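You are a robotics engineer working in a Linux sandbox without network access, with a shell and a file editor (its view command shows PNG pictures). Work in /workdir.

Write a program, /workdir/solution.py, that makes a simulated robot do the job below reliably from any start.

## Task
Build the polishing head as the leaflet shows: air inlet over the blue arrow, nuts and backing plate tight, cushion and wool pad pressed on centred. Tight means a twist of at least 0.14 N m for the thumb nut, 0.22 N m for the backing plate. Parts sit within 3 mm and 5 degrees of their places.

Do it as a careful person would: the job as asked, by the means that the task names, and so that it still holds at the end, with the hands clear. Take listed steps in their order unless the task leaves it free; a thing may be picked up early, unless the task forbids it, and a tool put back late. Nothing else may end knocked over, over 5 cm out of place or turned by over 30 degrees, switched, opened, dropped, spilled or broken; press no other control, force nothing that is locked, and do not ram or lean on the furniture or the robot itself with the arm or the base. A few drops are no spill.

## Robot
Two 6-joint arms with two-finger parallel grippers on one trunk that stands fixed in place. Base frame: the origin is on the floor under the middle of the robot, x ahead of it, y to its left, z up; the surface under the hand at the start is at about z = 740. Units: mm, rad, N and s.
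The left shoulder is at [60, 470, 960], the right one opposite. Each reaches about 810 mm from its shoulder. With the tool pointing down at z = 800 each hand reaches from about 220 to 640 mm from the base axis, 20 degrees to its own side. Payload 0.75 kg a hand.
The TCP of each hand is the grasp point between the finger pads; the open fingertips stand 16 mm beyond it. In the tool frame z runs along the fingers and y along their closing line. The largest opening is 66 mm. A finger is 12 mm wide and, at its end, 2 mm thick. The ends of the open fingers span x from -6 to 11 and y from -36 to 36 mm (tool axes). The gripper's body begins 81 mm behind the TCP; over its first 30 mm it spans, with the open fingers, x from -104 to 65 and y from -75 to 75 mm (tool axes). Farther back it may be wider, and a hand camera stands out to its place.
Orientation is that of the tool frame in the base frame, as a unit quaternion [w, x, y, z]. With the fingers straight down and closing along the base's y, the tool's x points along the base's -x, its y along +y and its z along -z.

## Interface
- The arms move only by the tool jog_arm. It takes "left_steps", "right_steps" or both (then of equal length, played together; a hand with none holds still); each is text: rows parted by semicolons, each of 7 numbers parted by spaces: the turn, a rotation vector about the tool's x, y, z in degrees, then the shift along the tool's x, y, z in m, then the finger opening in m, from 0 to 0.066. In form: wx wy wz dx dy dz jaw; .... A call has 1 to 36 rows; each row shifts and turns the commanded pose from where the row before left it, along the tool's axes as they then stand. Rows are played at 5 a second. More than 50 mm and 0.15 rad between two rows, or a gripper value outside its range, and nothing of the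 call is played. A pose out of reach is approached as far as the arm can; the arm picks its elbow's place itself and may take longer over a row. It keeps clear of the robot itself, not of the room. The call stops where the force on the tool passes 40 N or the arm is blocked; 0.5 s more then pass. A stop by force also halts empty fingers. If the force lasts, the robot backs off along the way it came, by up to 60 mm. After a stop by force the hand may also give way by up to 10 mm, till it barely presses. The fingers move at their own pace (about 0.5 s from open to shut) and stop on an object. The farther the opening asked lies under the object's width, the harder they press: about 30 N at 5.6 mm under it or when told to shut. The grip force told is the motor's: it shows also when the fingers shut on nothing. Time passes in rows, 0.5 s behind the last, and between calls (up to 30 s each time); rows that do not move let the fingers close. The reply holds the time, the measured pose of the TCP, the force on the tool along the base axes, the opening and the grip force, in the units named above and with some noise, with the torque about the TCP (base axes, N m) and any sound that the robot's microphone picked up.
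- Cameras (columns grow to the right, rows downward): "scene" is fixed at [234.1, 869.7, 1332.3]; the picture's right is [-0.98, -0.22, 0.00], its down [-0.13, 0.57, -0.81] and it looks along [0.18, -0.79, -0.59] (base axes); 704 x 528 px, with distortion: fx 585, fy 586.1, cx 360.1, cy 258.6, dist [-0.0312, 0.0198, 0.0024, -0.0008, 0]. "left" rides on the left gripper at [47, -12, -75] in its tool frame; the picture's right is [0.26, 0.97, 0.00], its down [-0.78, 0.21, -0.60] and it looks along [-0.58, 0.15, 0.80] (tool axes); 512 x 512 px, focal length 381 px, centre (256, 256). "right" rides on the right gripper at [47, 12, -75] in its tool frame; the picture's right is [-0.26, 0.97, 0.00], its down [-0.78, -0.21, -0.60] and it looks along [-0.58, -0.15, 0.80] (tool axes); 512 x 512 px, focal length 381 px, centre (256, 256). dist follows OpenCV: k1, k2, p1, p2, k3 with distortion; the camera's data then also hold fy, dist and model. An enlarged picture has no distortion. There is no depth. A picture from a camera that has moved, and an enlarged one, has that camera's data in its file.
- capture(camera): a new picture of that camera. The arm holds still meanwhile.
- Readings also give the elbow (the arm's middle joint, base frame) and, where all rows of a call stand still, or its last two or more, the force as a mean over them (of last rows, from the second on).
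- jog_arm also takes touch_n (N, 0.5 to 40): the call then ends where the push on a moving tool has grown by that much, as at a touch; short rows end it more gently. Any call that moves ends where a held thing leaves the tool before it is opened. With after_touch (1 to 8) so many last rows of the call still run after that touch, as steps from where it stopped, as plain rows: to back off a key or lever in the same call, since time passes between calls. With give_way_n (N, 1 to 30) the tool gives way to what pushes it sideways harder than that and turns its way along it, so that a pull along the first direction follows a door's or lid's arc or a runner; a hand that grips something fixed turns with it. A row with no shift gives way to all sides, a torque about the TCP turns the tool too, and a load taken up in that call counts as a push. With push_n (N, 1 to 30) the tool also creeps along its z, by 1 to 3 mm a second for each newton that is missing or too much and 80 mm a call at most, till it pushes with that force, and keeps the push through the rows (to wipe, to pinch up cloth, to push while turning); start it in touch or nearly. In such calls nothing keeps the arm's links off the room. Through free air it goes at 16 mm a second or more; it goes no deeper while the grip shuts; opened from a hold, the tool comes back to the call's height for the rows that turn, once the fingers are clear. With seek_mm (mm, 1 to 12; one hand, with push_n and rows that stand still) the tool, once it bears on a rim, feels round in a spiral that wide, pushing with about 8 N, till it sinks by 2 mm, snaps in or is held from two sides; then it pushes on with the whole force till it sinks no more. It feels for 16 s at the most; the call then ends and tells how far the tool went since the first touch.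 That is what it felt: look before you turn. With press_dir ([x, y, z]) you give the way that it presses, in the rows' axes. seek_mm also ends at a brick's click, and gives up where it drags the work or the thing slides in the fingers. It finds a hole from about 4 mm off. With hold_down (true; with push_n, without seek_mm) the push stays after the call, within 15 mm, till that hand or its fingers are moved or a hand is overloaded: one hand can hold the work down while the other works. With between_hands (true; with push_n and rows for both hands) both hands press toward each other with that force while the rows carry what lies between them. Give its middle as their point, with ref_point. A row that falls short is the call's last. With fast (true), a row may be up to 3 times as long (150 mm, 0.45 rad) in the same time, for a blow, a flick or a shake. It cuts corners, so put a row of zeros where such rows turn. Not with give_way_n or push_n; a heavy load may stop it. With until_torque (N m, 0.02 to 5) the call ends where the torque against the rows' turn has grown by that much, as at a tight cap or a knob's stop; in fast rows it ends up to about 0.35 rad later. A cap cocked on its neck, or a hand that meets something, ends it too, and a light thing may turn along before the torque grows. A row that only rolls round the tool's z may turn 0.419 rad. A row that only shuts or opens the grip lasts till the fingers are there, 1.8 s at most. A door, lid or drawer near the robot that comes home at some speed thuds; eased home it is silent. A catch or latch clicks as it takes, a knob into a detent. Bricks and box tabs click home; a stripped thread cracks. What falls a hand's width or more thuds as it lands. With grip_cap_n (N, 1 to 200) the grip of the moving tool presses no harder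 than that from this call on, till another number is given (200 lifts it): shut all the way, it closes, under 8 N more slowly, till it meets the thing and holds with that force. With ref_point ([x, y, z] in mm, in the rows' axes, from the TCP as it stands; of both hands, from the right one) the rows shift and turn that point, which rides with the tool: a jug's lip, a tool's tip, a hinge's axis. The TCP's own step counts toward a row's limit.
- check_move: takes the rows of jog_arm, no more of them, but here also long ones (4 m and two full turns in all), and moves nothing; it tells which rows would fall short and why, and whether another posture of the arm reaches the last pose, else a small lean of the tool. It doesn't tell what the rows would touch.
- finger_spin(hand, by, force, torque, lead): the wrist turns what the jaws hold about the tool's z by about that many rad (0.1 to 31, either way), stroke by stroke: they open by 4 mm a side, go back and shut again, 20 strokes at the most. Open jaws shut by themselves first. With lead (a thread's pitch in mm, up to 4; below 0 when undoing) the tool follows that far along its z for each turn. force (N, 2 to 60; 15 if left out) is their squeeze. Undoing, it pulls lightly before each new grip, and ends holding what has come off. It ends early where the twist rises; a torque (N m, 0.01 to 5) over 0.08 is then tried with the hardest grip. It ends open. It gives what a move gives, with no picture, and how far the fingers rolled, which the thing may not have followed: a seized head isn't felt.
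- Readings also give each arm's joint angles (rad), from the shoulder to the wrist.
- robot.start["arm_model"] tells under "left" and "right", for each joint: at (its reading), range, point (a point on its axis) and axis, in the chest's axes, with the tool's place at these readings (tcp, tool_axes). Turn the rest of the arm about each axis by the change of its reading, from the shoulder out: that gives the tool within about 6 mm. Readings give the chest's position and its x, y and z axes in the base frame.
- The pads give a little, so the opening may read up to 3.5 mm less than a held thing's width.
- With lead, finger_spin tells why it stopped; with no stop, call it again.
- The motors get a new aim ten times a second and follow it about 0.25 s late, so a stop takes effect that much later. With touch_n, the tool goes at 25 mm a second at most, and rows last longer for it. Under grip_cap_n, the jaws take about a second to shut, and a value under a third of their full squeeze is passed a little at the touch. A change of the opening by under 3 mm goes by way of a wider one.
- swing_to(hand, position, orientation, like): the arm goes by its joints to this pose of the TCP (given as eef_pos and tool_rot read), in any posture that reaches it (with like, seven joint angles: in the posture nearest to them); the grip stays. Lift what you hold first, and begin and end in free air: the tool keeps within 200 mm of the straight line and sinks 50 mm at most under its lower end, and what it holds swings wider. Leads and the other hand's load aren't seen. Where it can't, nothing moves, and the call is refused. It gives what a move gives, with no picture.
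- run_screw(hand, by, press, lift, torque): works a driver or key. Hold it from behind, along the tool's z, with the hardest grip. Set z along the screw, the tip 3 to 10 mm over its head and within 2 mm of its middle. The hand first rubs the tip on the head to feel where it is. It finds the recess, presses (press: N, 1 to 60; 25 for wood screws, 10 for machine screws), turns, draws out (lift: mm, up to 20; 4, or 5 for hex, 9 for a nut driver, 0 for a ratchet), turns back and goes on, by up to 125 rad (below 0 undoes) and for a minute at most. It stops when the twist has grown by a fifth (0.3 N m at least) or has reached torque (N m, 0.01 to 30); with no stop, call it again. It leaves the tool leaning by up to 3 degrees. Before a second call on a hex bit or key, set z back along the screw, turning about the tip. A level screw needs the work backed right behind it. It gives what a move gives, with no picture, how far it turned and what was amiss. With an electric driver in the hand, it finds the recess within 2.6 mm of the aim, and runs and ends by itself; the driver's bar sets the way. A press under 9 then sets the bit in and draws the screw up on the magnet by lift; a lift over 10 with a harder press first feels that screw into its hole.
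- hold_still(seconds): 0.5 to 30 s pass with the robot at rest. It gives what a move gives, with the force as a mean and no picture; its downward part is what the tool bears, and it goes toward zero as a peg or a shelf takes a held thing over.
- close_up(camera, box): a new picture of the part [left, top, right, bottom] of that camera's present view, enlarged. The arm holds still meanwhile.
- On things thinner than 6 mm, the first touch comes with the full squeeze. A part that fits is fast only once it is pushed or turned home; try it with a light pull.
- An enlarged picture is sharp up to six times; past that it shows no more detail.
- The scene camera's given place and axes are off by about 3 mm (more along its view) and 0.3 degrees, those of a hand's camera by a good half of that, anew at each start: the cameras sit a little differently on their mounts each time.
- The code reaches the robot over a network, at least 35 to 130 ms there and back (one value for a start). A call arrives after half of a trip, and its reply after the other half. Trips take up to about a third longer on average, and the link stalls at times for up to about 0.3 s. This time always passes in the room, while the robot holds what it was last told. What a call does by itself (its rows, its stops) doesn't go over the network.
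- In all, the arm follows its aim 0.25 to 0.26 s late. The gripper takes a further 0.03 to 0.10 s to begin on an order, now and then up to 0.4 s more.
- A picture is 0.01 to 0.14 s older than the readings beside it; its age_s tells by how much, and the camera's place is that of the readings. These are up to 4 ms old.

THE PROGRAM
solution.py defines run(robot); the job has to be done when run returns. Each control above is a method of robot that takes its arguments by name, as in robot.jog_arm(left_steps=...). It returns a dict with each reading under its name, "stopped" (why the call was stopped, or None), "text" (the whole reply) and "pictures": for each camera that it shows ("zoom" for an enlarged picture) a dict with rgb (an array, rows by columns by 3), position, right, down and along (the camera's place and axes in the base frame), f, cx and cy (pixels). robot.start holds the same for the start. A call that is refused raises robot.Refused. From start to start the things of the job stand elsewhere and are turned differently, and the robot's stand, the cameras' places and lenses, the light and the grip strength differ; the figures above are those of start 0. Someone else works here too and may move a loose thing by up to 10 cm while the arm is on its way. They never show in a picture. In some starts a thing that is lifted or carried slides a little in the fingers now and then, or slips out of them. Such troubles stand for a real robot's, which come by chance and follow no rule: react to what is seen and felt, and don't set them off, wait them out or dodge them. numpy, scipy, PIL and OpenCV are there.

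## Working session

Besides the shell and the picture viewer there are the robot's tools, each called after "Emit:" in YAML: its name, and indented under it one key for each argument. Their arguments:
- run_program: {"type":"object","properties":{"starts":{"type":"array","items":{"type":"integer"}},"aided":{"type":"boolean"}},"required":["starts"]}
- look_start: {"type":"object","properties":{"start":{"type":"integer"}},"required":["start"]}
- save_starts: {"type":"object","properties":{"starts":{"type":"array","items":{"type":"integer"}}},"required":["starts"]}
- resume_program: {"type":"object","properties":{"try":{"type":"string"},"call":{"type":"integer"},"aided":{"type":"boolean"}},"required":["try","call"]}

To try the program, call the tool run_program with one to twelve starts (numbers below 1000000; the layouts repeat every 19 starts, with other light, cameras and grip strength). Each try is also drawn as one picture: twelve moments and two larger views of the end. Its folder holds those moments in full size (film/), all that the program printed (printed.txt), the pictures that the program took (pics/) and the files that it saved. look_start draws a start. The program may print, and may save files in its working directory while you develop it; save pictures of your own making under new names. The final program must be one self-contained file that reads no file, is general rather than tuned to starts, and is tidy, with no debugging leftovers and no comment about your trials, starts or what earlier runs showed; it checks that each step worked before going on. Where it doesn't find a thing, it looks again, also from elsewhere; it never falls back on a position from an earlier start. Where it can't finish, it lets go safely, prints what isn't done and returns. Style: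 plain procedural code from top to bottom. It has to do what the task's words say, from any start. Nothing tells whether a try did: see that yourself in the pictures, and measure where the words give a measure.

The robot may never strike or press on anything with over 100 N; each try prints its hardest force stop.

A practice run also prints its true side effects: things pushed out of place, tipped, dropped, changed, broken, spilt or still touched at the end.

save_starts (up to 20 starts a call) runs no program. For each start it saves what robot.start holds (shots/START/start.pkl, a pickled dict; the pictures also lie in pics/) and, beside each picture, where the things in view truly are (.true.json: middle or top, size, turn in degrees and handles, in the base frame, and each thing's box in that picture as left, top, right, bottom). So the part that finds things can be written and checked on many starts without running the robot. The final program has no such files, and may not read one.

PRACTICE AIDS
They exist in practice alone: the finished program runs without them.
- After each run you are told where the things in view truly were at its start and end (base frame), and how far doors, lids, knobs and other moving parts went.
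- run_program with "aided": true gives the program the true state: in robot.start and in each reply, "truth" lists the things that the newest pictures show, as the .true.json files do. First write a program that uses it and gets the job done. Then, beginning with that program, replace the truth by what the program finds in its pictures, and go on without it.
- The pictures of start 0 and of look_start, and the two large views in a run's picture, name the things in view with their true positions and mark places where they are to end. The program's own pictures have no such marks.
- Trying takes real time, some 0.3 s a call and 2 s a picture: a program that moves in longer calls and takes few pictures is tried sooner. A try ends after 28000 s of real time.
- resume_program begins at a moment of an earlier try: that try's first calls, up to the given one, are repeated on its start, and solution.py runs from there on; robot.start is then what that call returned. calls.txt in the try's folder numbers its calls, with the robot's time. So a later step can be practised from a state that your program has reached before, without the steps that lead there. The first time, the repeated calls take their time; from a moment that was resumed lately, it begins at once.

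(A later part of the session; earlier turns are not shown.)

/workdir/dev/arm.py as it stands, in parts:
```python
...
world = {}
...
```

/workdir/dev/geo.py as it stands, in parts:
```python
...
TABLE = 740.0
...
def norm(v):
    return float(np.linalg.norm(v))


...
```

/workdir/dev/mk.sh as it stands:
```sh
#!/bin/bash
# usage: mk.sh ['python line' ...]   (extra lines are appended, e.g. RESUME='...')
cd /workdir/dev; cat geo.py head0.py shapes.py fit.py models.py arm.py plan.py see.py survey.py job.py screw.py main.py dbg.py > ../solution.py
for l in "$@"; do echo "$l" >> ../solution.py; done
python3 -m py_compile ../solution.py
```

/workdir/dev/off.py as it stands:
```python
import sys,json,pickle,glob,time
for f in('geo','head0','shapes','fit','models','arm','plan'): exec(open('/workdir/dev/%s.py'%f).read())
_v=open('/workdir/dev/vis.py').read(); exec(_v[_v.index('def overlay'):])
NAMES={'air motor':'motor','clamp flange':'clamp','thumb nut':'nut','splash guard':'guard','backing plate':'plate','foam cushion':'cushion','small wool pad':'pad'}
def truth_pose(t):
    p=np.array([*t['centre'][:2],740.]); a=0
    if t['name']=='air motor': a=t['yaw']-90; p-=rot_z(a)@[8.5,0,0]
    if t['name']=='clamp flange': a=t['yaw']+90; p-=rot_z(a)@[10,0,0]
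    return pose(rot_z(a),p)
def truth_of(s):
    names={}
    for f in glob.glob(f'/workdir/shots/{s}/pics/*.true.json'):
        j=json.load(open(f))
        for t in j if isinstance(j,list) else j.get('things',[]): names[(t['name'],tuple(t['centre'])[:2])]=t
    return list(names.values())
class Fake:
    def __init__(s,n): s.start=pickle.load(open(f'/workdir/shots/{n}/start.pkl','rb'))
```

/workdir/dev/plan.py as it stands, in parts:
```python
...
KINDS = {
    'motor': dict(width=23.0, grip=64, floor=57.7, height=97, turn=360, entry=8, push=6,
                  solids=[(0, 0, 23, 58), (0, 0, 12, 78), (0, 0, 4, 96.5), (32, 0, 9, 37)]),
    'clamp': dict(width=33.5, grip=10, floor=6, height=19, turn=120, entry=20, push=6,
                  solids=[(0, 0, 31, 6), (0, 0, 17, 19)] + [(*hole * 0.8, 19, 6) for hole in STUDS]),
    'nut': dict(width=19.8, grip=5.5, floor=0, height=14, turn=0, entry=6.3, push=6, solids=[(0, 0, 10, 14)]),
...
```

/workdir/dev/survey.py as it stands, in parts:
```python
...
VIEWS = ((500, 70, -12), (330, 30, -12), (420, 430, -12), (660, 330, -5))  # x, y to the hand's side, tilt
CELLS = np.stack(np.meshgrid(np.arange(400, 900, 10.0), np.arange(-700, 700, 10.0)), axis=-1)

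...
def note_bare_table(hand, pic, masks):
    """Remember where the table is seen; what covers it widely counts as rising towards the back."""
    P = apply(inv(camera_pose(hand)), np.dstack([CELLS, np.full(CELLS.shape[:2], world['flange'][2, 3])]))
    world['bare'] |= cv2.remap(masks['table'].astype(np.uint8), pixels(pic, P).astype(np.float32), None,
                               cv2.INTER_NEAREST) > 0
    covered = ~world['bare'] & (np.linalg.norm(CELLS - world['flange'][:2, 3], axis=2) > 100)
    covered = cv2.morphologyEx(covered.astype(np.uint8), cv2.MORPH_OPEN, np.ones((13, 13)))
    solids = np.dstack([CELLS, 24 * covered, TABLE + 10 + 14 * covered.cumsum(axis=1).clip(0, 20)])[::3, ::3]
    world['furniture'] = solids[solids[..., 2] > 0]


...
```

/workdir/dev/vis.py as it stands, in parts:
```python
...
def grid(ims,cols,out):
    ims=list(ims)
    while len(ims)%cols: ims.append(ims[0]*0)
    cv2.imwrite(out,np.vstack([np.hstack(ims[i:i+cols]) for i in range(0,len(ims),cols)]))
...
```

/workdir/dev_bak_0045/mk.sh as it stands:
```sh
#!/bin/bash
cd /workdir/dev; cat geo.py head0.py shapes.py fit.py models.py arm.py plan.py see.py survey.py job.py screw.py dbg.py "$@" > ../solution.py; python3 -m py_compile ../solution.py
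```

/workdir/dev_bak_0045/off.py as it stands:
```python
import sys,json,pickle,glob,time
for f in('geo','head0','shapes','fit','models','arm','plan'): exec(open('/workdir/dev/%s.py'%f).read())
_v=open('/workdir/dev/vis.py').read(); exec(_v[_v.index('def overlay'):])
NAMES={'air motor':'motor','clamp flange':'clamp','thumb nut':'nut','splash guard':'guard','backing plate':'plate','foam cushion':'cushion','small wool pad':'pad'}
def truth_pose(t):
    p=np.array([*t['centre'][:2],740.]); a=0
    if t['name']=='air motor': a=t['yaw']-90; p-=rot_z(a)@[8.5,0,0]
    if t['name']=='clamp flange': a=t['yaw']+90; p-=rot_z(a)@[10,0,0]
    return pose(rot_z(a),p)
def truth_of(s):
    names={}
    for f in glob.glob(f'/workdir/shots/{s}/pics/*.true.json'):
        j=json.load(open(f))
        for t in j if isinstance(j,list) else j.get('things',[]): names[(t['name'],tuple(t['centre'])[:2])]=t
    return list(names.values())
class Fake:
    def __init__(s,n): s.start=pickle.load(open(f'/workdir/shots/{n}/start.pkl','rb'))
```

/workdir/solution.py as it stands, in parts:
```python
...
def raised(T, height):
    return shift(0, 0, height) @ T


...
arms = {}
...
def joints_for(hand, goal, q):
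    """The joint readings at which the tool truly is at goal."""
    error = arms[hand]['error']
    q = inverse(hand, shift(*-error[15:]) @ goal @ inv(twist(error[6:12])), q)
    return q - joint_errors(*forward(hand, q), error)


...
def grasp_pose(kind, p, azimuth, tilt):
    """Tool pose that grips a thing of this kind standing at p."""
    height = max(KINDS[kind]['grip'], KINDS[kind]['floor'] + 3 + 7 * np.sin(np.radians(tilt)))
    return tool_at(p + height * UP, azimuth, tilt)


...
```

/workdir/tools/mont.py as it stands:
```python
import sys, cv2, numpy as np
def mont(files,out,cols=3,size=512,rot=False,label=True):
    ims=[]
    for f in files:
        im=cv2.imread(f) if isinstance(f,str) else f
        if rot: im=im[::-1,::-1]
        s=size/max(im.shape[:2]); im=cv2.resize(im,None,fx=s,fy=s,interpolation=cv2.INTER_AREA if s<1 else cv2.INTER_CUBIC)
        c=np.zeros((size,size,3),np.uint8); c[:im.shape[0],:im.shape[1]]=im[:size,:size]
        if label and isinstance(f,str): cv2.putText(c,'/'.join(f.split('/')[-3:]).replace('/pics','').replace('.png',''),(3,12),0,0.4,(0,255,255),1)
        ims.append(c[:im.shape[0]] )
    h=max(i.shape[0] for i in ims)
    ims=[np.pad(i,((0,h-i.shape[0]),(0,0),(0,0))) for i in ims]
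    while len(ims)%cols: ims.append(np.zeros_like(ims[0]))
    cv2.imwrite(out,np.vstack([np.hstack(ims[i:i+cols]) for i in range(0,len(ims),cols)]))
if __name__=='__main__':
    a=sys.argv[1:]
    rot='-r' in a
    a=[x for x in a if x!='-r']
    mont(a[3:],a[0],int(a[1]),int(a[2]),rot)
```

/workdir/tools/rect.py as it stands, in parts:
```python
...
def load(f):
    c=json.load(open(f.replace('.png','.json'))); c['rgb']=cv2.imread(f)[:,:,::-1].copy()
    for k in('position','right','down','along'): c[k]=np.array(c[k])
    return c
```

View /tmp/m1.png

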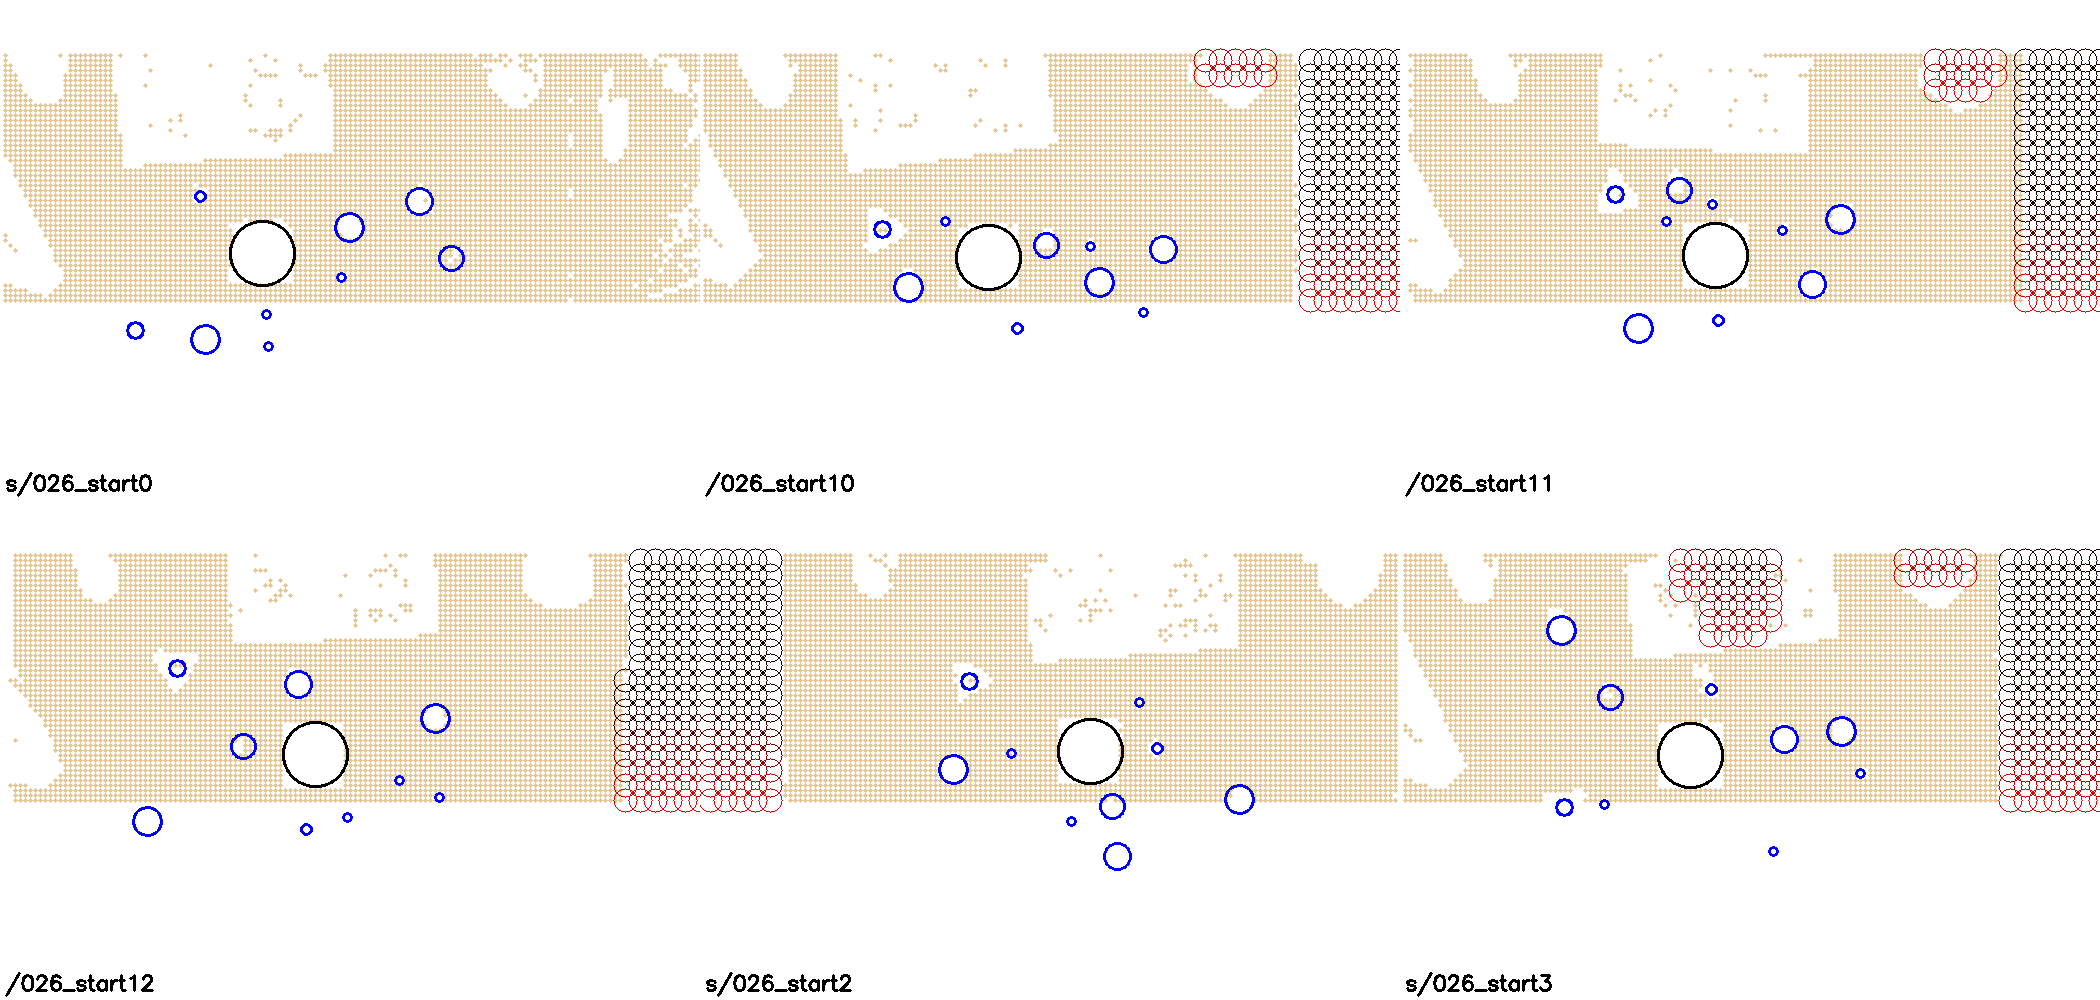

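```bash
cd /workdir/dev; python3 - <<'E'
s=open('survey.py').read()
s=s.replace("""    covered = ~world['bare'] & (np.linalg.norm(CELLS - world['flange'][:2, 3], axis=2) > 100)
    covered = cv2.morphologyEx(covered.astype(np.uint8), cv2.MORPH_OPEN, np.ones((13, 13)))
""","""    covered = 1 - cv2.morphologyEx(world['bare'].astype(np.uint8), cv2.MORPH_OPEN, np.ones((4, 4)))
    covered = cv2.morphologyEx(covered, cv2.MORPH_OPEN, np.ones((13, 13)), borderValue=0)
""").replace("np.arange(400, 900, 10.0)","np.arange(600, 900, 10.0)")
open('survey.py','w').write(s)
exec(open('/workdir/dev/off.py').read())
ims=[]
CELLS=np.stack(np.meshgrid(np.arange(600,900,10.),np.arange(-700,700,10.)),-1)
for d in sorted(glob.glob('/workdir/runs/026_*')):
    a,w,l=pickle.load(open(d+'/ck_found.pkl','rb')); bare=w['bare'][:,20:]
    covered = 1 - cv2.morphologyEx(bare.astype(np.uint8), cv2.MORPH_OPEN, np.ones((4, 4)))
    covered = cv2.morphologyEx(covered, cv2.MORPH_OPEN, np.ones((13, 13)), borderValue=0)
    solids = np.dstack([CELLS, 24 * covered, TABLE + 10 + 14 * covered.cumsum(axis=1).clip(0, 20)])[::3, ::3]
    im=np.full((300,700,3),255,np.uint8); f=lambda x,y:(int((700-y)/2),int((1000-x)/2))
    for c,b in zip(CELLS.reshape(-1,2),bare.ravel()):
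        if b: cv2.circle(im,f(*c),2,(150,200,230),-1)
    for x,y,r,t in solids[solids[...,2]>0]: cv2.circle(im,f(x,y),int(r/2),(0,0,int(255-(t-740)*.8)),1)
    for p in w['parts']: cv2.circle(im,f(*p['pose'][:2,3]),int(KINDS[p['kind']]['width']/4),(255,0,0),2)
    ims.append(im)
grid(ims,2,'/tmp/m1.png')
E
./mk.sh
```

```text
(no output)
```

View /tmp/m1.png

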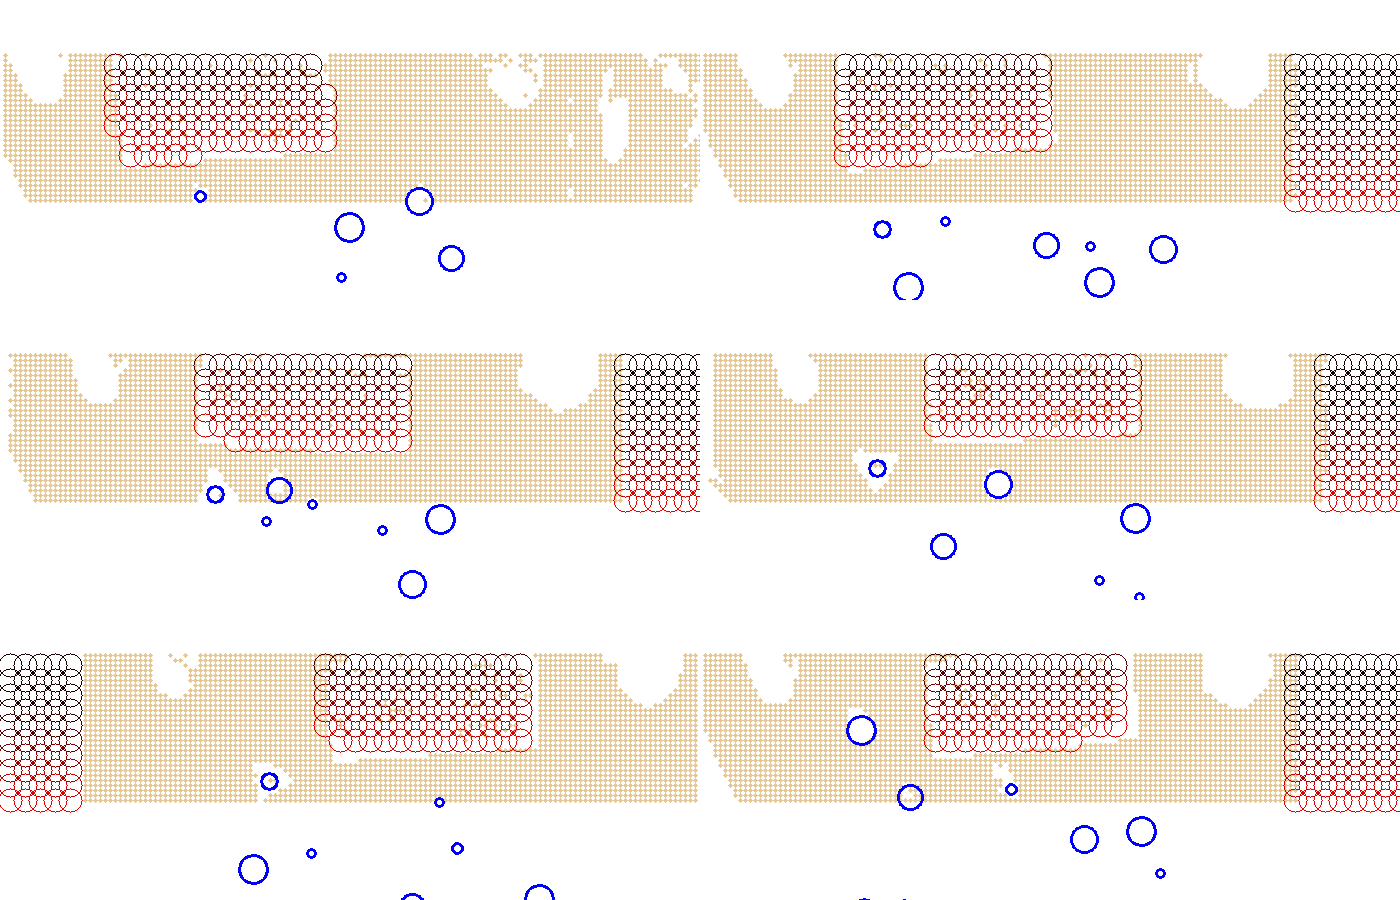

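Emit:
run_program:
  starts: [0,1,5,8]
  aided: true

```text
start 0: the program ran to its end; ended at 1616 s after 998 calls; force stops 0; side effects: none; picture: runs/027_start0/film.png
truly, at the start (base frame, mm): air motor middle [595.0, 296.0, 788.0], turned -120.0 degrees; clamp flange middle [343.0, 428.0, 749.0], turned -47.0 degrees; splash guard middle [317.0, 284.0, 748.0], turned 69.0 degrees; thumb nut middle [366.0, 161.0, 747.0], turned 175.0 degrees; thumb nut middle [440.0, 11.0, 747.0], turned 155.0 degrees; thumb nut middle [304.0, 158.0, 747.0], turned -136.0 degrees; backing plate middle [477.0, -209.0, 755.0], turned -76.0 degrees; foam cushion middle [590.0, -146.0, 746.0], turned -163.0 degrees; small wool pad middle [538.0, -5.0, 749.0], turned 167.0 degrees; mounting flange middle [490.0, 170.0, 786.0], turned -90.0 degrees
truly, at the end (base frame, mm): air motor middle [482.0, 171.0, 799.0], turned -91.0 degrees; clamp flange middle [500.0, 170.0, 818.0], turned -91.0 degrees; splash guard middle [490.0, 170.0, 837.0], turned 68.0 degrees; thumb nut middle [470.0, 136.0, 822.0], turned 60.0 degrees; thumb nut middle [530.0, 170.0, 822.0], turned 148.0 degrees; thumb nut middle [470.0, 205.0, 822.0], turned -101.0 degrees; backing plate middle [490.0, 170.0, 847.0], turned -171.0 degrees; foam cushion middle [490.0, 172.0, 868.0], turned -96.0 degrees; small wool pad middle [490.0, 172.0, 883.0], turned 177.0 degrees; test amplifier middle [555.0, -885.0, 790.0], turned -90.0 degrees
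The polishing head is built.

start 1: the program ran to its end; ended at 1521 s after 906 calls; force stops 0; side effects: none; picture: runs/027_start1/film.png
truly, at the start (base frame, mm): air motor middle [341.0, 15.0, 788.0], turned 120.0 degrees; clamp flange middle [329.0, 203.0, 749.0], turned -56.0 degrees; splash guard middle [586.0, 220.0, 748.0], turned -94.0 degrees; thumb nut middle [477.0, 124.0, 747.0], turned -136.0 degrees; thumb nut middle [558.0, 68.0, 747.0], turned 41.0 degrees; thumb nut middle [458.0, -391.0, 747.0], turned -45.0 degrees; backing plate middle [485.0, -306.0, 755.0], turned -155.0 degrees; foam cushion middle [263.0, -196.0, 746.0], turned -78.0 degrees; small wool pad middle [620.0, -163.0, 749.0], turned -95.0 degrees; mounting flange middle [490.0, -80.0, 786.0], turned -90.0 degrees
truly, at the end (base frame, mm): air motor middle [482.0, -80.0, 799.0], turned -91.0 degrees; clamp flange middle [501.0, -80.0, 818.0], turned -91.0 degrees; splash guard middle [586.0, 220.0, 748.0], turned -94.0 degrees; thumb nut middle [530.0, -80.0, 822.0], turned 83.0 degrees; thumb nut middle [470.0, -45.0, 822.0], turned 29.0 degrees; thumb nut middle [470.0, -114.0, 822.0], turned -125.0 degrees; backing plate middle [485.0, -306.0, 755.0], turned -155.0 degrees; foam cushion middle [263.0, -196.0, 746.0], turned -78.0 degrees; small wool pad middle [620.0, -163.0, 749.0], turned -95.0 degrees
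Setback: the nut is not where it was
Setback: the guard is not where it was
Setback: the guard is not where it was
Setback: the guard is not where it was
Setback: the guard is not where it was
Setback: the guard is not where it was
Gave up, as the guard is not where it was. Not done: put on the guard, put on the plate, run the plate down, tighten the plate, press on the cushion, press on the pad.

start 5: the program ran to its end; ended at 2770 s after 1434 calls; force stops 1, the hardest at 44 N; side effects: none; picture: runs/027_start5/film.png
truly, at the start (base frame, mm): air motor middle [300.0, 241.0, 788.0], turned 54.0 degrees; clamp flange middle [313.0, 72.0, 749.0], turned -138.0 degrees; splash guard middle [457.0, 356.0, 748.0], turned -54.0 degrees; thumb nut middle [522.0, -140.0, 747.0], turned 135.0 degrees; thumb nut middle [568.0, -79.0, 747.0], turned 174.0 degrees; thumb nut middle [528.0, -93.0, 747.0], turned 30.0 degrees; backing plate middle [590.0, -204.0, 755.0], turned 122.0 degrees; foam cushion middle [480.0, -454.0, 746.0], turned -87.0 degrees; small wool pad middle [380.0, -105.0, 749.0], turned 113.0 degrees; mounting flange middle [490.0, 20.0, 786.0], turned -90.0 degrees; leaflet middle [772.0, 93.0, 873.0], turned -80.0 degrees
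truly, at the end (base frame, mm): air motor middle [482.0, 21.0, 799.0], turned -91.0 degrees; clamp flange middle [501.0, 20.0, 818.0], turned -91.0 degrees; splash guard middle [491.0, 21.0, 837.0], turned -84.0 degrees; thumb nut middle [530.0, 19.0, 822.0], turned 153.0 degrees; thumb nut middle [470.0, -14.0, 822.0], turned 89.0 degrees; thumb nut middle [470.0, 55.0, 822.0], turned 51.0 degrees; backing plate middle [491.0, 21.0, 847.0], turned 110.0 degrees; foam cushion middle [468.0, -482.0, 766.0], turned -28.0 degrees; small wool pad middle [380.0, -105.0, 749.0], turned 113.0 degrees
Setback: the nut is not where it was
Setback: the right arm was stopped: stopped in row 1 (right hand): the force on the tool passed its limit at 44 N (the readings are from after the stop); the commanded pose is now the measured one
Setback: the cushion was not found
Setback: the cushion was not found
Setback: the cushion was not found
Setback: the cushion was not found
Gave up, as the cushion was not found. Not done: press on the cushion, press on the pad.

start 8: the program ran to its end; ended at 863 s after 758 calls; force stops 0; side effects: none; picture: runs/027_start8/film.png
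truly, at the start (base frame, mm): air motor middle [590.0, -59.0, 788.0], turned 145.0 degrees; clamp flange middle [663.0, 388.0, 749.0], turned -121.0 degrees; splash guard middle [345.0, 72.0, 748.0], turned 84.0 degrees; thumb nut middle [484.0, -111.0, 747.0], turned -125.0 degrees; thumb nut middle [493.0, -180.0, 747.0], turned 84.0 degrees; thumb nut middle [628.0, -203.0, 747.0], turned -68.0 degrees; backing plate middle [534.0, 209.0, 755.0], turned 155.0 degrees; foam cushion middle [405.0, -37.0, 746.0], turned -15.0 degrees; small wool pad middle [303.0, -102.0, 749.0], turned 108.0 degrees; mounting flange middle [490.0, 70.0, 786.0], turned -90.0 degrees
truly, at the end (base frame, mm): air motor middle [629.0, -152.0, 761.0], turned 15.0 degrees; clamp flange middle [663.0, 388.0, 749.0], turned -121.0 degrees; splash guard middle [345.0, 72.0, 748.0], turned 84.0 degrees; thumb nut middle [484.0, -111.0, 747.0], turned -125.0 degrees; thumb nut middle [493.0, -180.0, 747.0], turned 84.0 degrees; thumb nut middle [628.0, -203.0, 747.0], turned -68.0 degrees; backing plate middle [534.0, 209.0, 755.0], turned 155.0 degrees; foam cushion middle [405.0, -37.0, 746.0], turned -15.0 degrees; small wool pad middle [303.0, -102.0, 749.0], turned 108.0 degrees
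Setback: the right arm was stopped: stopped in row 7 (right hand): the arm was blocked; the commanded pose is now the measured one
Setback: the motor was not found
Setback: the motor was not found
Setback: the motor was not found
Setback: the motor was not found
Gave up, as the motor was not found. Not done: put on the motor, put on the clamp, put on the nut, run a nut down, tighten a nut, put on the guard, put on the plate, run the plate down, tighten the plate, press on the cushion, press on the pad.
```

```bash
cd /workdir; cd runs; echo == 8; grep -v "calib\|identify\|     fit\|mark" 027_start8/log.txt | cut -c1-200 | head -40; echo == 5;  grep -A22 "STEP 2 " 027_start5/log.txt | cut -c1-200; echo == 1; grep "pick\|TROUBLE\|LEG" 027_start1/log.txt | cut -c1-220
```

```text
== 8
0 STEP 23 ready the left hand calls 0 cpu 0
16 friction [ 0.61 14.94  7.85  6.13  2.84  0.  ] [ 2.14  9.67  1.18 -6.64 -2.12  2.17]
20 STEP 22 ready the right hand calls 11 cpu 1
38 friction [ 0.46 15.19  4.77  3.54  4.02  0.  ] [  5.31   8.9   -2.26 -10.7   -0.12   3.18]
41 STEP 21 find the parts calls 22 cpu 1
184 STEP 20 put on the motor calls 134 cpu 16
184 LEG motor {'hand': 'right', 'tilt': np.int64(42), 'azimuth': np.int64(10), 'turn': np.int64(60), 'spot': array([320.  , 180.  , 741.03]), 'cost': np.float64(8.41345897877165)}
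190 pick motor 0.82 [-0.65 -1.28 -1.43 -0.03  0.07  0.  ]
193    reach [ 0.76 -0.17  1.61  0.18 -0.3   0.19] [-1.1, -0.5, 1.2]
194    reach [ 0.41 -0.57  0.66  0.18 -0.21  0.22] [-1.6, -0.4, 1.1]
195    reach [-0.47 -1.11 -0.87  0.1  -0.1   0.11] [0.0, 0.9, 2.0]
196    reach [-0.4  -0.14  0.07  0.08 -0.07  0.27] [0.5, 0.6, 1.9]
197    reach [ 0.06 -0.01  0.86  0.21 -0.05  0.01] [0.6, 1.5, 0.9]
197    reach [-0.1  -0.1   0.18  0.25  0.05 -0.06] [0.0, 0.3, 1.5]
198    reach [-0.43 -0.1   0.61  0.25  0.05 -0.02] [-0.3, 1.3, 1.7]
199    reach [-0.25  0.43  0.86  0.23  0.03  0.13] [0.1, 0.9, 2.6]
199 grasp [-0.25  0.43  0.86  0.23  0.03  0.13]
200 width 22.5 33.6 [ 0.05  0.61  1.77  0.39 -0.03 -0.28]
203 held motor 0.7 22.5 [-0.8  -0.89  0.16 -0.59  0.62 -0.14]
205 STOPPED jog_arm stopped in row 7 (right hand): the arm was blocked; the commanded pose is now the measured one
210    low 9 [ 0.11 -0.34 -2.86  0.34  0.13 -0.38] [-0.5, -0.4, 1.3]
211    low 6 [-0.31 -0.05 -2.8   0.23  0.27 -0.38] [0.0, 1.4, 1.5]
212    low 3 [ 1.05 -0.05 -0.67 -0.23 -0.09  0.34] [-1.1, -1.3, 2.1]
213    low 1.5 [ 1.33 -0.88 -0.26 -0.21 -0.17 -0.01] [-3.7, -2.5, 1.1]
213    low 1.0 [ 0.29  0.15  0.32  0.03  0.09 -0.03] [-3.1, -4.4, 1.2]
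214    low -0.5 [-0.42 -0.98  0.23  0.03  0.09 -0.04] [-5.6, -5.0, 2.1]
215    low -2.0 [-1.19 -0.87 -1.54 -0.02  0.28  0.08] [-0.7, -1.4, 2.4]
216    low -3.5 [-0.09 -0.18 -1.14 -0.04  0.07  0.19] [1.1, 0.5, 1.2]
216    low -5.0 [ 0.92 -0.05 -0.37  0.02 -0.17  0.1 ] [0.9, 1.1, 1.5]
217    low -6.5 [ 0.66  0.32  0.77  0.13 -0.14 -0.19] [-0.5, 0.4, 1.9]
218    low -8.0 [-0.24  1.88  0.98  0.49  0.02 -0.18] [-3.3, -4.3, 0.6]
219    low -9.5 [-0.03  0.95  0.94  0.17 -0.15  0.07] [-4.6, -3.9, 1.2]
220    low -11.0 [-1.05  0.07  0.39  0.08 -0.07  0.28] [-5.3, -5.5, 2.2]
221 rest motor -11.39
224 TROUBLE the right arm was stopped: stopped in row 7 (right hand): the arm was blocked; the commanded pose is now the measured one
383 TROUBLE the motor was not found
539 TROUBLE the motor was not found
695 TROUBLE the motor was not found
857 TROUBLE the motor was not found
== 5
2301 STEP 2 press on the cushion calls 1091 cpu 47
2301 LEG cushion {'hand': 'right', 'tilt': np.int64(30), 'azimuth': np.int64(0), 'turn': np.int64(50), 'spot': None, 'cost': np.float64(5.318592234251114)}
     fit 108 call 1094 0.86 n114 [ 2.62  0.79  1.69  0.08 -0.36 -0.  ]
2308 pick cushion 0.86 [ 2.62  0.79  1.69  0.08 -0.36 -0.  ]
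2314    reach [24.39  1.81 11.7  -3.26 -8.74  0.63] [-5.1, 0.0, 28.2]
2315 STOPPED jog_arm stopped in row 1 (right hand): the force on the tool passed its limit at 44 N (the readings are from after the stop); the commanded pose is now the measured one
2319 TROUBLE the right arm was stopped: stopped in row 1 (right hand): the force on the tool passed its limit at 44 N (the readings are from after the stop); the commanded pose is now the measured one
     fit 109 call 1108 0.76 n96 [ 1.33 -2.21 -2.74  0.01  0.06 50.14]
2326 identify pad [ 374.58 -105.3   742.02] 0.76 50.14
     fit 110 call 1154 0.07 n119 [ 0.13 11.48  0.07 -0.02  0.   -0.83]
2388 identify cushion [ 466.79 -480.67  742.02] 0.07 -0.83
     fit 111 call 1168 0.09 n120 [ -3.53 -12.42   0.08   0.     0.     0.54]
2406 identify cushion [ 465.14 -494.49  742.02] 0.09 0.54
2430 TROUBLE the cushion was not found
     fit 112 call 1193 0.77 n96 [-0.52 -1.52 -0.66 -0.12  0.06 64.28]
2439 identify pad [ 378.85 -108.17  742.02] 0.77 64.28
     fit 113 call 1223 0.09 n119 [-0.3  11.82 -0.07  0.01 -0.06  0.63]
2480 identify cushion [ 466.17 -481.32  742.02] 0.09 0.63
     fit 114 call 1263 0.09 n120 [ -3.76 -12.26   0.03  -0.02   0.01   0.95]
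2538 identify cushion [ 464.68 -495.04  742.02] 0.09 0.95
2541 TROUBLE the cushion was not found
     fit 115 call 1272 0.76 n96 [ 0.97 -2.15 -2.73  0.01  0.06 49.67]
2549 identify pad [ 374.88 -105.24  742.02] 0.76 49.67
== 1
178 LEG motor {'hand': 'right', 'tilt': np.int64(12), 'azimuth': np.int64(300), 'turn': np.int64(150), 'spot': None, 'cost': np.float64(5.718269265695276)}
184 pick motor 0.78 [ 0.27  0.36  0.33  0.16  0.18 -0.12]
233 LEG clamp {'hand': 'left', 'tilt': np.int64(0), 'azimuth': np.int64(310), 'turn': np.int64(350), 'spot': array([320.  ,   0.  , 742.08]), 'cost': np.float64(6.32678529611578)}
248 pick clamp 0.76 [ 2.1  -0.07  0.54 -0.15 -0.2   0.3 ]
276 LEG clamp {'hand': 'right', 'tilt': np.int64(12), 'azimuth': np.int64(60), 'turn': np.int64(340), 'spot': None, 'cost': np.float64(3.3253461926183094)}
293 pick clamp 0.78 [-1.56  1.81 -0.14 -0.12  0.07 -0.47]
341 LEG nut {'hand': 'left', 'tilt': np.int64(0), 'azimuth': np.int64(320), 'turn': np.int64(340), 'spot': array([320.  ,   0.  , 742.08]), 'cost': np.float64(6.916314541937637)}
355 pick nut 0.0 [-0.  0.  0.  0.  0. -0.]
359 TROUBLE the nut is not where it was
384 LEG nut {'hand': 'left', 'tilt': np.int64(20), 'azimuth': np.int64(320), 'turn': np.int64(340), 'spot': array([320.  ,   0.  , 742.08]), 'cost': np.float64(7.418800314681883)}
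391 pick nut 0.87 [-0.51  2.49 -0.14 -0.   -0.01 -0.  ]
422 LEG nut {'hand': 'right', 'tilt': np.int64(20), 'azimuth': np.int64(60), 'turn': np.int64(330), 'spot': None, 'cost': np.float64(3.9161984214172505)}
439 pick nut 0.93 [-1.74 -1.5   0.56  0.03 -0.   -0.  ]
477 LEG nut {'hand': 'left', 'tilt': np.int64(30), 'azimuth': np.int64(320), 'turn': np.int64(350), 'spot': None, 'cost': np.float64(5.197192196332663)}
492 pick nut 0.92 [-0.55  2.46  0.49 -0.04 -0.   -0.  ]
527 LEG nut {'hand': 'right', 'tilt': np.int64(0), 'azimuth': np.int64(10), 'turn': np.int64(30), 'spot': None, 'cost': np.float64(3.0208768220705293)}
541 pick nut 0.81 [ 0.21  1.96  0.76 -0.01 -0.03 -0.  ]
1384 LEG guard {'hand': 'left', 'tilt': np.int64(12), 'azimuth': np.int64(330), 'turn': np.int64(330), 'spot': array([320.  ,   0.  , 742.08]), 'cost': np.float64(6.477296150434861)}
1397 pick guard 0.29 [-2.15 -0.37 -2.58  0.01  0.25  0.  ]
1401 TROUBLE the guard is not where it was
1420 LEG guard {'hand': 'left', 'tilt': np.int64(12), 'azimuth': np.int64(330), 'turn': np.int64(330), 'spot': array([320.  ,   0.  , 742.08]), 'cost': np.float64(6.477312647827202)}
1426 pick guard 0.28 [-2.17 -1.06 -2.67  0.1   0.11  0.  ]
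1429 TROUBLE the guard is not where it was
1448 LEG guard {'hand': 'left', 'tilt': np.int64(12), 'azimuth': np.int64(330), 'turn': np.int64(330), 'spot': array([320.  ,   0.  , 742.08]), 'cost': np.float64(6.4773096955129414)}
1454 pick guard 0.27 [-2.64 -2.01 -1.87 -0.03  0.05  0.  ]
1458 TROUBLE the guard is not where it was
1476 LEG guard {'hand': 'left', 'tilt': np.int64(12), 'azimuth': np.int64(330), 'turn': np.int64(330), 'spot': array([320.  ,   0.  , 742.08]), 'cost': np.float64(6.477307144216046)}
1483 pick guard 0.24 [-1.32 -0.76 -2.56  0.06  0.19  0.  ]
1486 TROUBLE the guard is not where it was
1504 LEG guard {'hand': 'left', 'tilt': np.int64(12), 'azimuth': np.int64(330), 'turn': np.int64(330), 'spot': array([320.  ,   0.  , 742.08]), 'cost': np.float64(6.477316896097619)}
1511 pick guard 0.28 [-0.71 -0.75 -2.72  0.08  0.13  0.  ]
1514 TROUBLE the guard is not where it was
```

View /workdir/runs/027_start0/film.png

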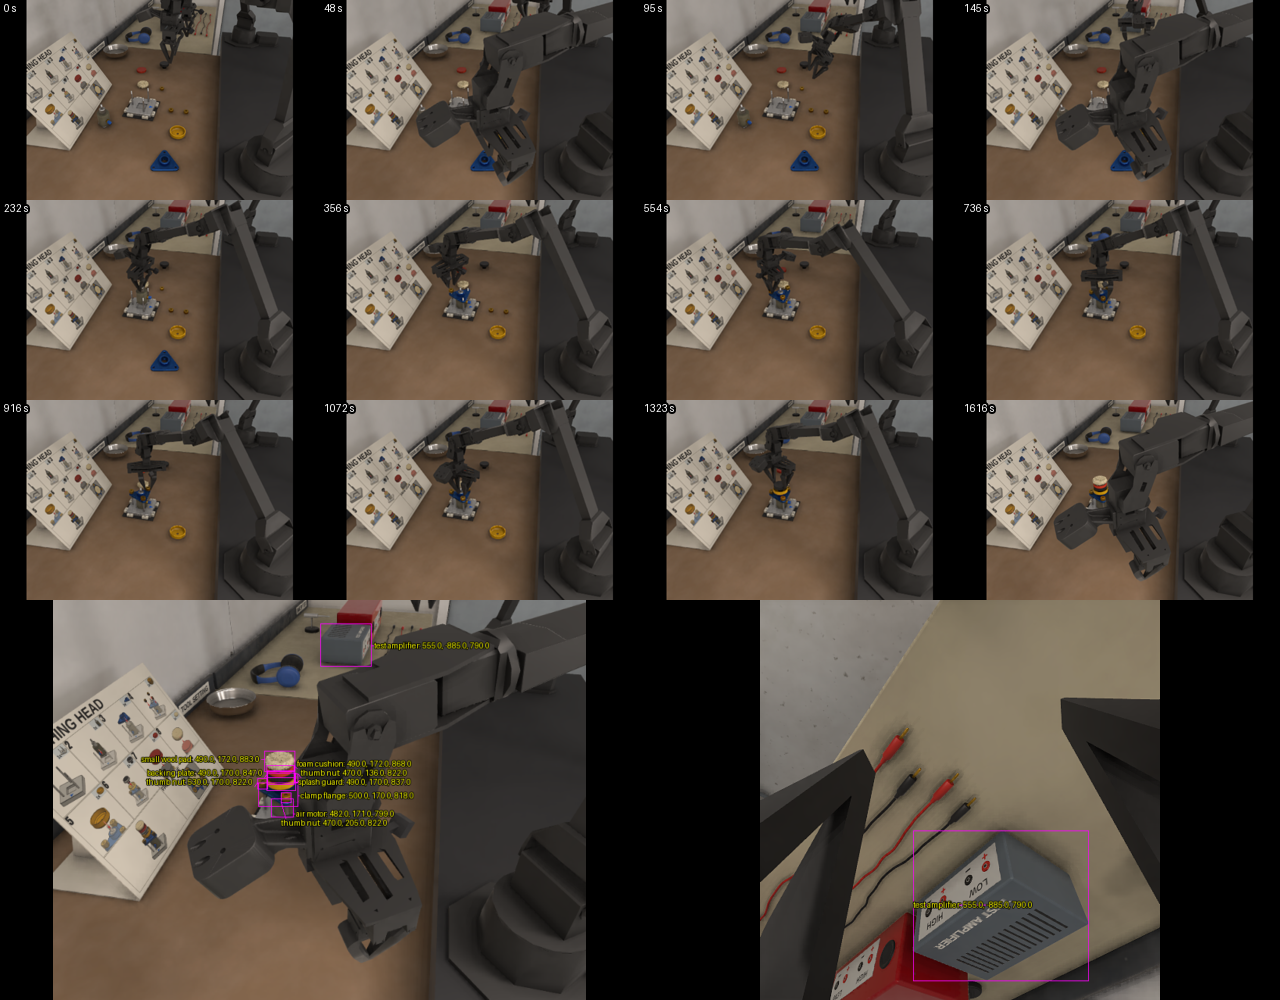

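```bash
cd /workdir/runs; for d in 027_*; do echo $d $(stat -c %y $d/solution.py | cut -c12-19) $(stat -c %y $d/ck_23.pkl| cut -c12-19) $(stat -c %y $d/log.txt| cut -c12-19) $(stat -c %y $d/film.png| cut -c12-19) $(ls $d/pics | wc -l); done; ls -la --time-style=full-iso 027_start0/pics | sed -n '4p;50p;100p;$p' | cut -c30-; du -sh . ; df -h . | tail -1
cd /workdir/dev; python3 - <<'E'
exec(open('off.py').read())
for d,n,p,az,tilt,k in(('027_start8',20,[590,-59,740.],10,42,'motor'),('027_start5',2,[480,-454,740.],0,30,'cushion')):
    a,w,l,_,_=pickle.load(open('/workdir/runs/%s/ck_%02d.pkl'%(d,n),'rb')); arms.update(a); world.update(w)
    q=arms['right']['want']
    for z in(130,100,60,30,0):
        q=joints_for('right',raised(grasp_pose(k,np.array(p),az,tilt),z),q); print(d,z,np.degrees(q))
E
grep -B2 "pick guard" ../runs/027_start1/log.txt | grep fit; grep -B1 "pick nut 0.0" ../runs/027_start1/log.txt
```

```text
027_start0 00:43:53 00:43:54 01:16:29 00:00:00 270
027_start1 00:43:51 00:43:52 01:14:28 00:00:00 304
027_start5 00:43:51 00:43:52 01:34:01 00:00:00 472
027_start8 00:43:53 00:43:54 00:55:30 00:00:00 572
96 1970-01-01 00:00:00.000000000 +0000 000_left.json
96 1970-01-01 00:00:00.000000000 +0000 095_zoom.json
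97 1970-01-01 00:00:00.000000000 +0000 140_zoom.json
62 1970-01-01 00:00:00.000000000 +0000 995_zoom.png
1.1G	.
/dev/vda        252G  2.6G   79G   4% /
027_start8 130 [ 45.78  44.61  52.18 -34.62  53.    46.68]
027_start8 100 [ 45.78  45.88  55.62 -36.69  48.93  49.82]
027_start8 60 [ 45.78  48.41  58.74 -39.79  44.2   54.18]
027_start8 30 [ 45.78  50.83  60.11 -42.36  41.12  57.56]
027_start8 0 [ 45.78  53.65  60.73 -45.1   38.43  61.03]
027_start5 130 [  4.46   5.08 124.44  -6.66  18.48   7.39]
027_start5 100 [  4.46   9.19 126.35  -8.04  12.52   8.83]
027_start5 60 [  4.46  15.45 127.96 -13.12   4.75  14.01]
027_start5 30 [  4.46  20.64 128.45 -38.41  -0.58  39.36]
027_start5 0 [  4.47  26.16 128.3   18.38  -6.58 -17.36]
     fit 98 call 805 0.29 n162 [-2.15 -0.37 -2.58  0.01  0.25  0.  ]
     fit 104 call 829 0.28 n159 [-2.17 -1.06 -2.67  0.1   0.11  0.  ]
     fit 110 call 853 0.27 n154 [-2.64 -2.01 -1.87 -0.03  0.05  0.  ]
     fit 116 call 877 0.24 n163 [-1.32 -0.76 -2.56  0.06  0.19  0.  ]
     fit 122 call 901 0.28 n163 [-0.71 -0.75 -2.72  0.08  0.13  0.  ]
     fit 48 call 273 0.00 n100 [0. 0. 0. 0. 0. 0.]
355 pick nut 0.0 [-0.  0.  0.  0.  0. -0.]
```

```bash
cd /workdir/runs; sed -n '150,160p' 027_start8/calls.txt | cut -c1-900; ls 027_start8/film; ls 027_start8/pics | grep png | sed -n '36,50p' | tr '\n' ' '; grep -n "fit" 027_start8/log.txt | sed -n '28,40p'; python3 ../tools/mont.py /tmp/m1.png 4 450 027_start1/fit0{48,98}.jpg 027_start1/fit1{04,10}.jpg 027_start8/fit03{1,2,3,4}.jpg
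```

```text
150 202.8 s hold_still
151 202.9 s close_up
152 204.9 s jog_arm
153 208.3 s jog_arm
154 209.5 s jog_arm
155 210.3 s jog_arm
156 211.0 s jog_arm
157 211.8 s jog_arm
158 212.6 s jog_arm
159 213.4 s jog_arm
160 214.2 s jog_arm
00_0s.png
01_36s.png
02_71s.png
03_101s.png
04_147s.png
05_209s.png
06_288s.png
07_405s.png
08_556s.png
09_654s.png
10_765s.png
11_863s.png
126_zoom.png 128_zoom.png 131_left.png 133_zoom.png 137_left.png 139_zoom.png 142_left.png 144_zoom.png 149_right.png 153_right.png 156_right.png 159_right.png 163_zoom.png 178_zoom.png 203_right.png 58:     fit 28 call 104 0.95 n166 [-0.09  0.14 -0.07 -0.05 -0.03  0.47]
60:     fit 29 call 106 0.85 n74 [-3.73 -3.85 -0.14 -0.14 -0.08  1.23]
62:     fit 30 call 111 0.74 n96 [-0.59 -1.98 -2.15  0.04 -0.08 57.39]
64:     fit 31 call 116 0.71 n281 [ 3.8  -1.23 -0.21 -0.12  0.32 89.84]
66:     fit 32 call 121 0.62 n118 [ 0.05 -0.88 -2.61  0.1  -0.25 46.34]
70:     fit 33 call 137 0.82 n85 [-0.65 -1.28 -1.43 -0.03  0.07  0.  ]
82:     fit 34 call 151 0.70 n144 [-1.59 -0.64  0.12 -0.7   0.6  -0.1 ]
100:     fit 35 call 176 0.14 n180 [ 22.7   -1.04   0.31  -0.05  -0.08 -13.3 ]
102:     fit 36 call 178 0.89 n101 [ -0.79  -1.01   0.48  -0.02  -0.14 -10.92]
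104:     fit 37 call 180 0.90 n101 [ -1.08  -1.46   0.45  -0.    -0.2  -11.19]
106:     fit 38 call 182 0.81 n55 [-0.42 -2.26  0.02  0.04 -0.05 -2.36]
108:     fit 39 call 184 0.82 n119 [  1.2   -0.85   1.09   0.14  -0.15 -19.64]
110:     fit 40 call 186 0.71 n96 [ 1.53 -2.23 -2.91 -0.09  0.04 57.87]
```

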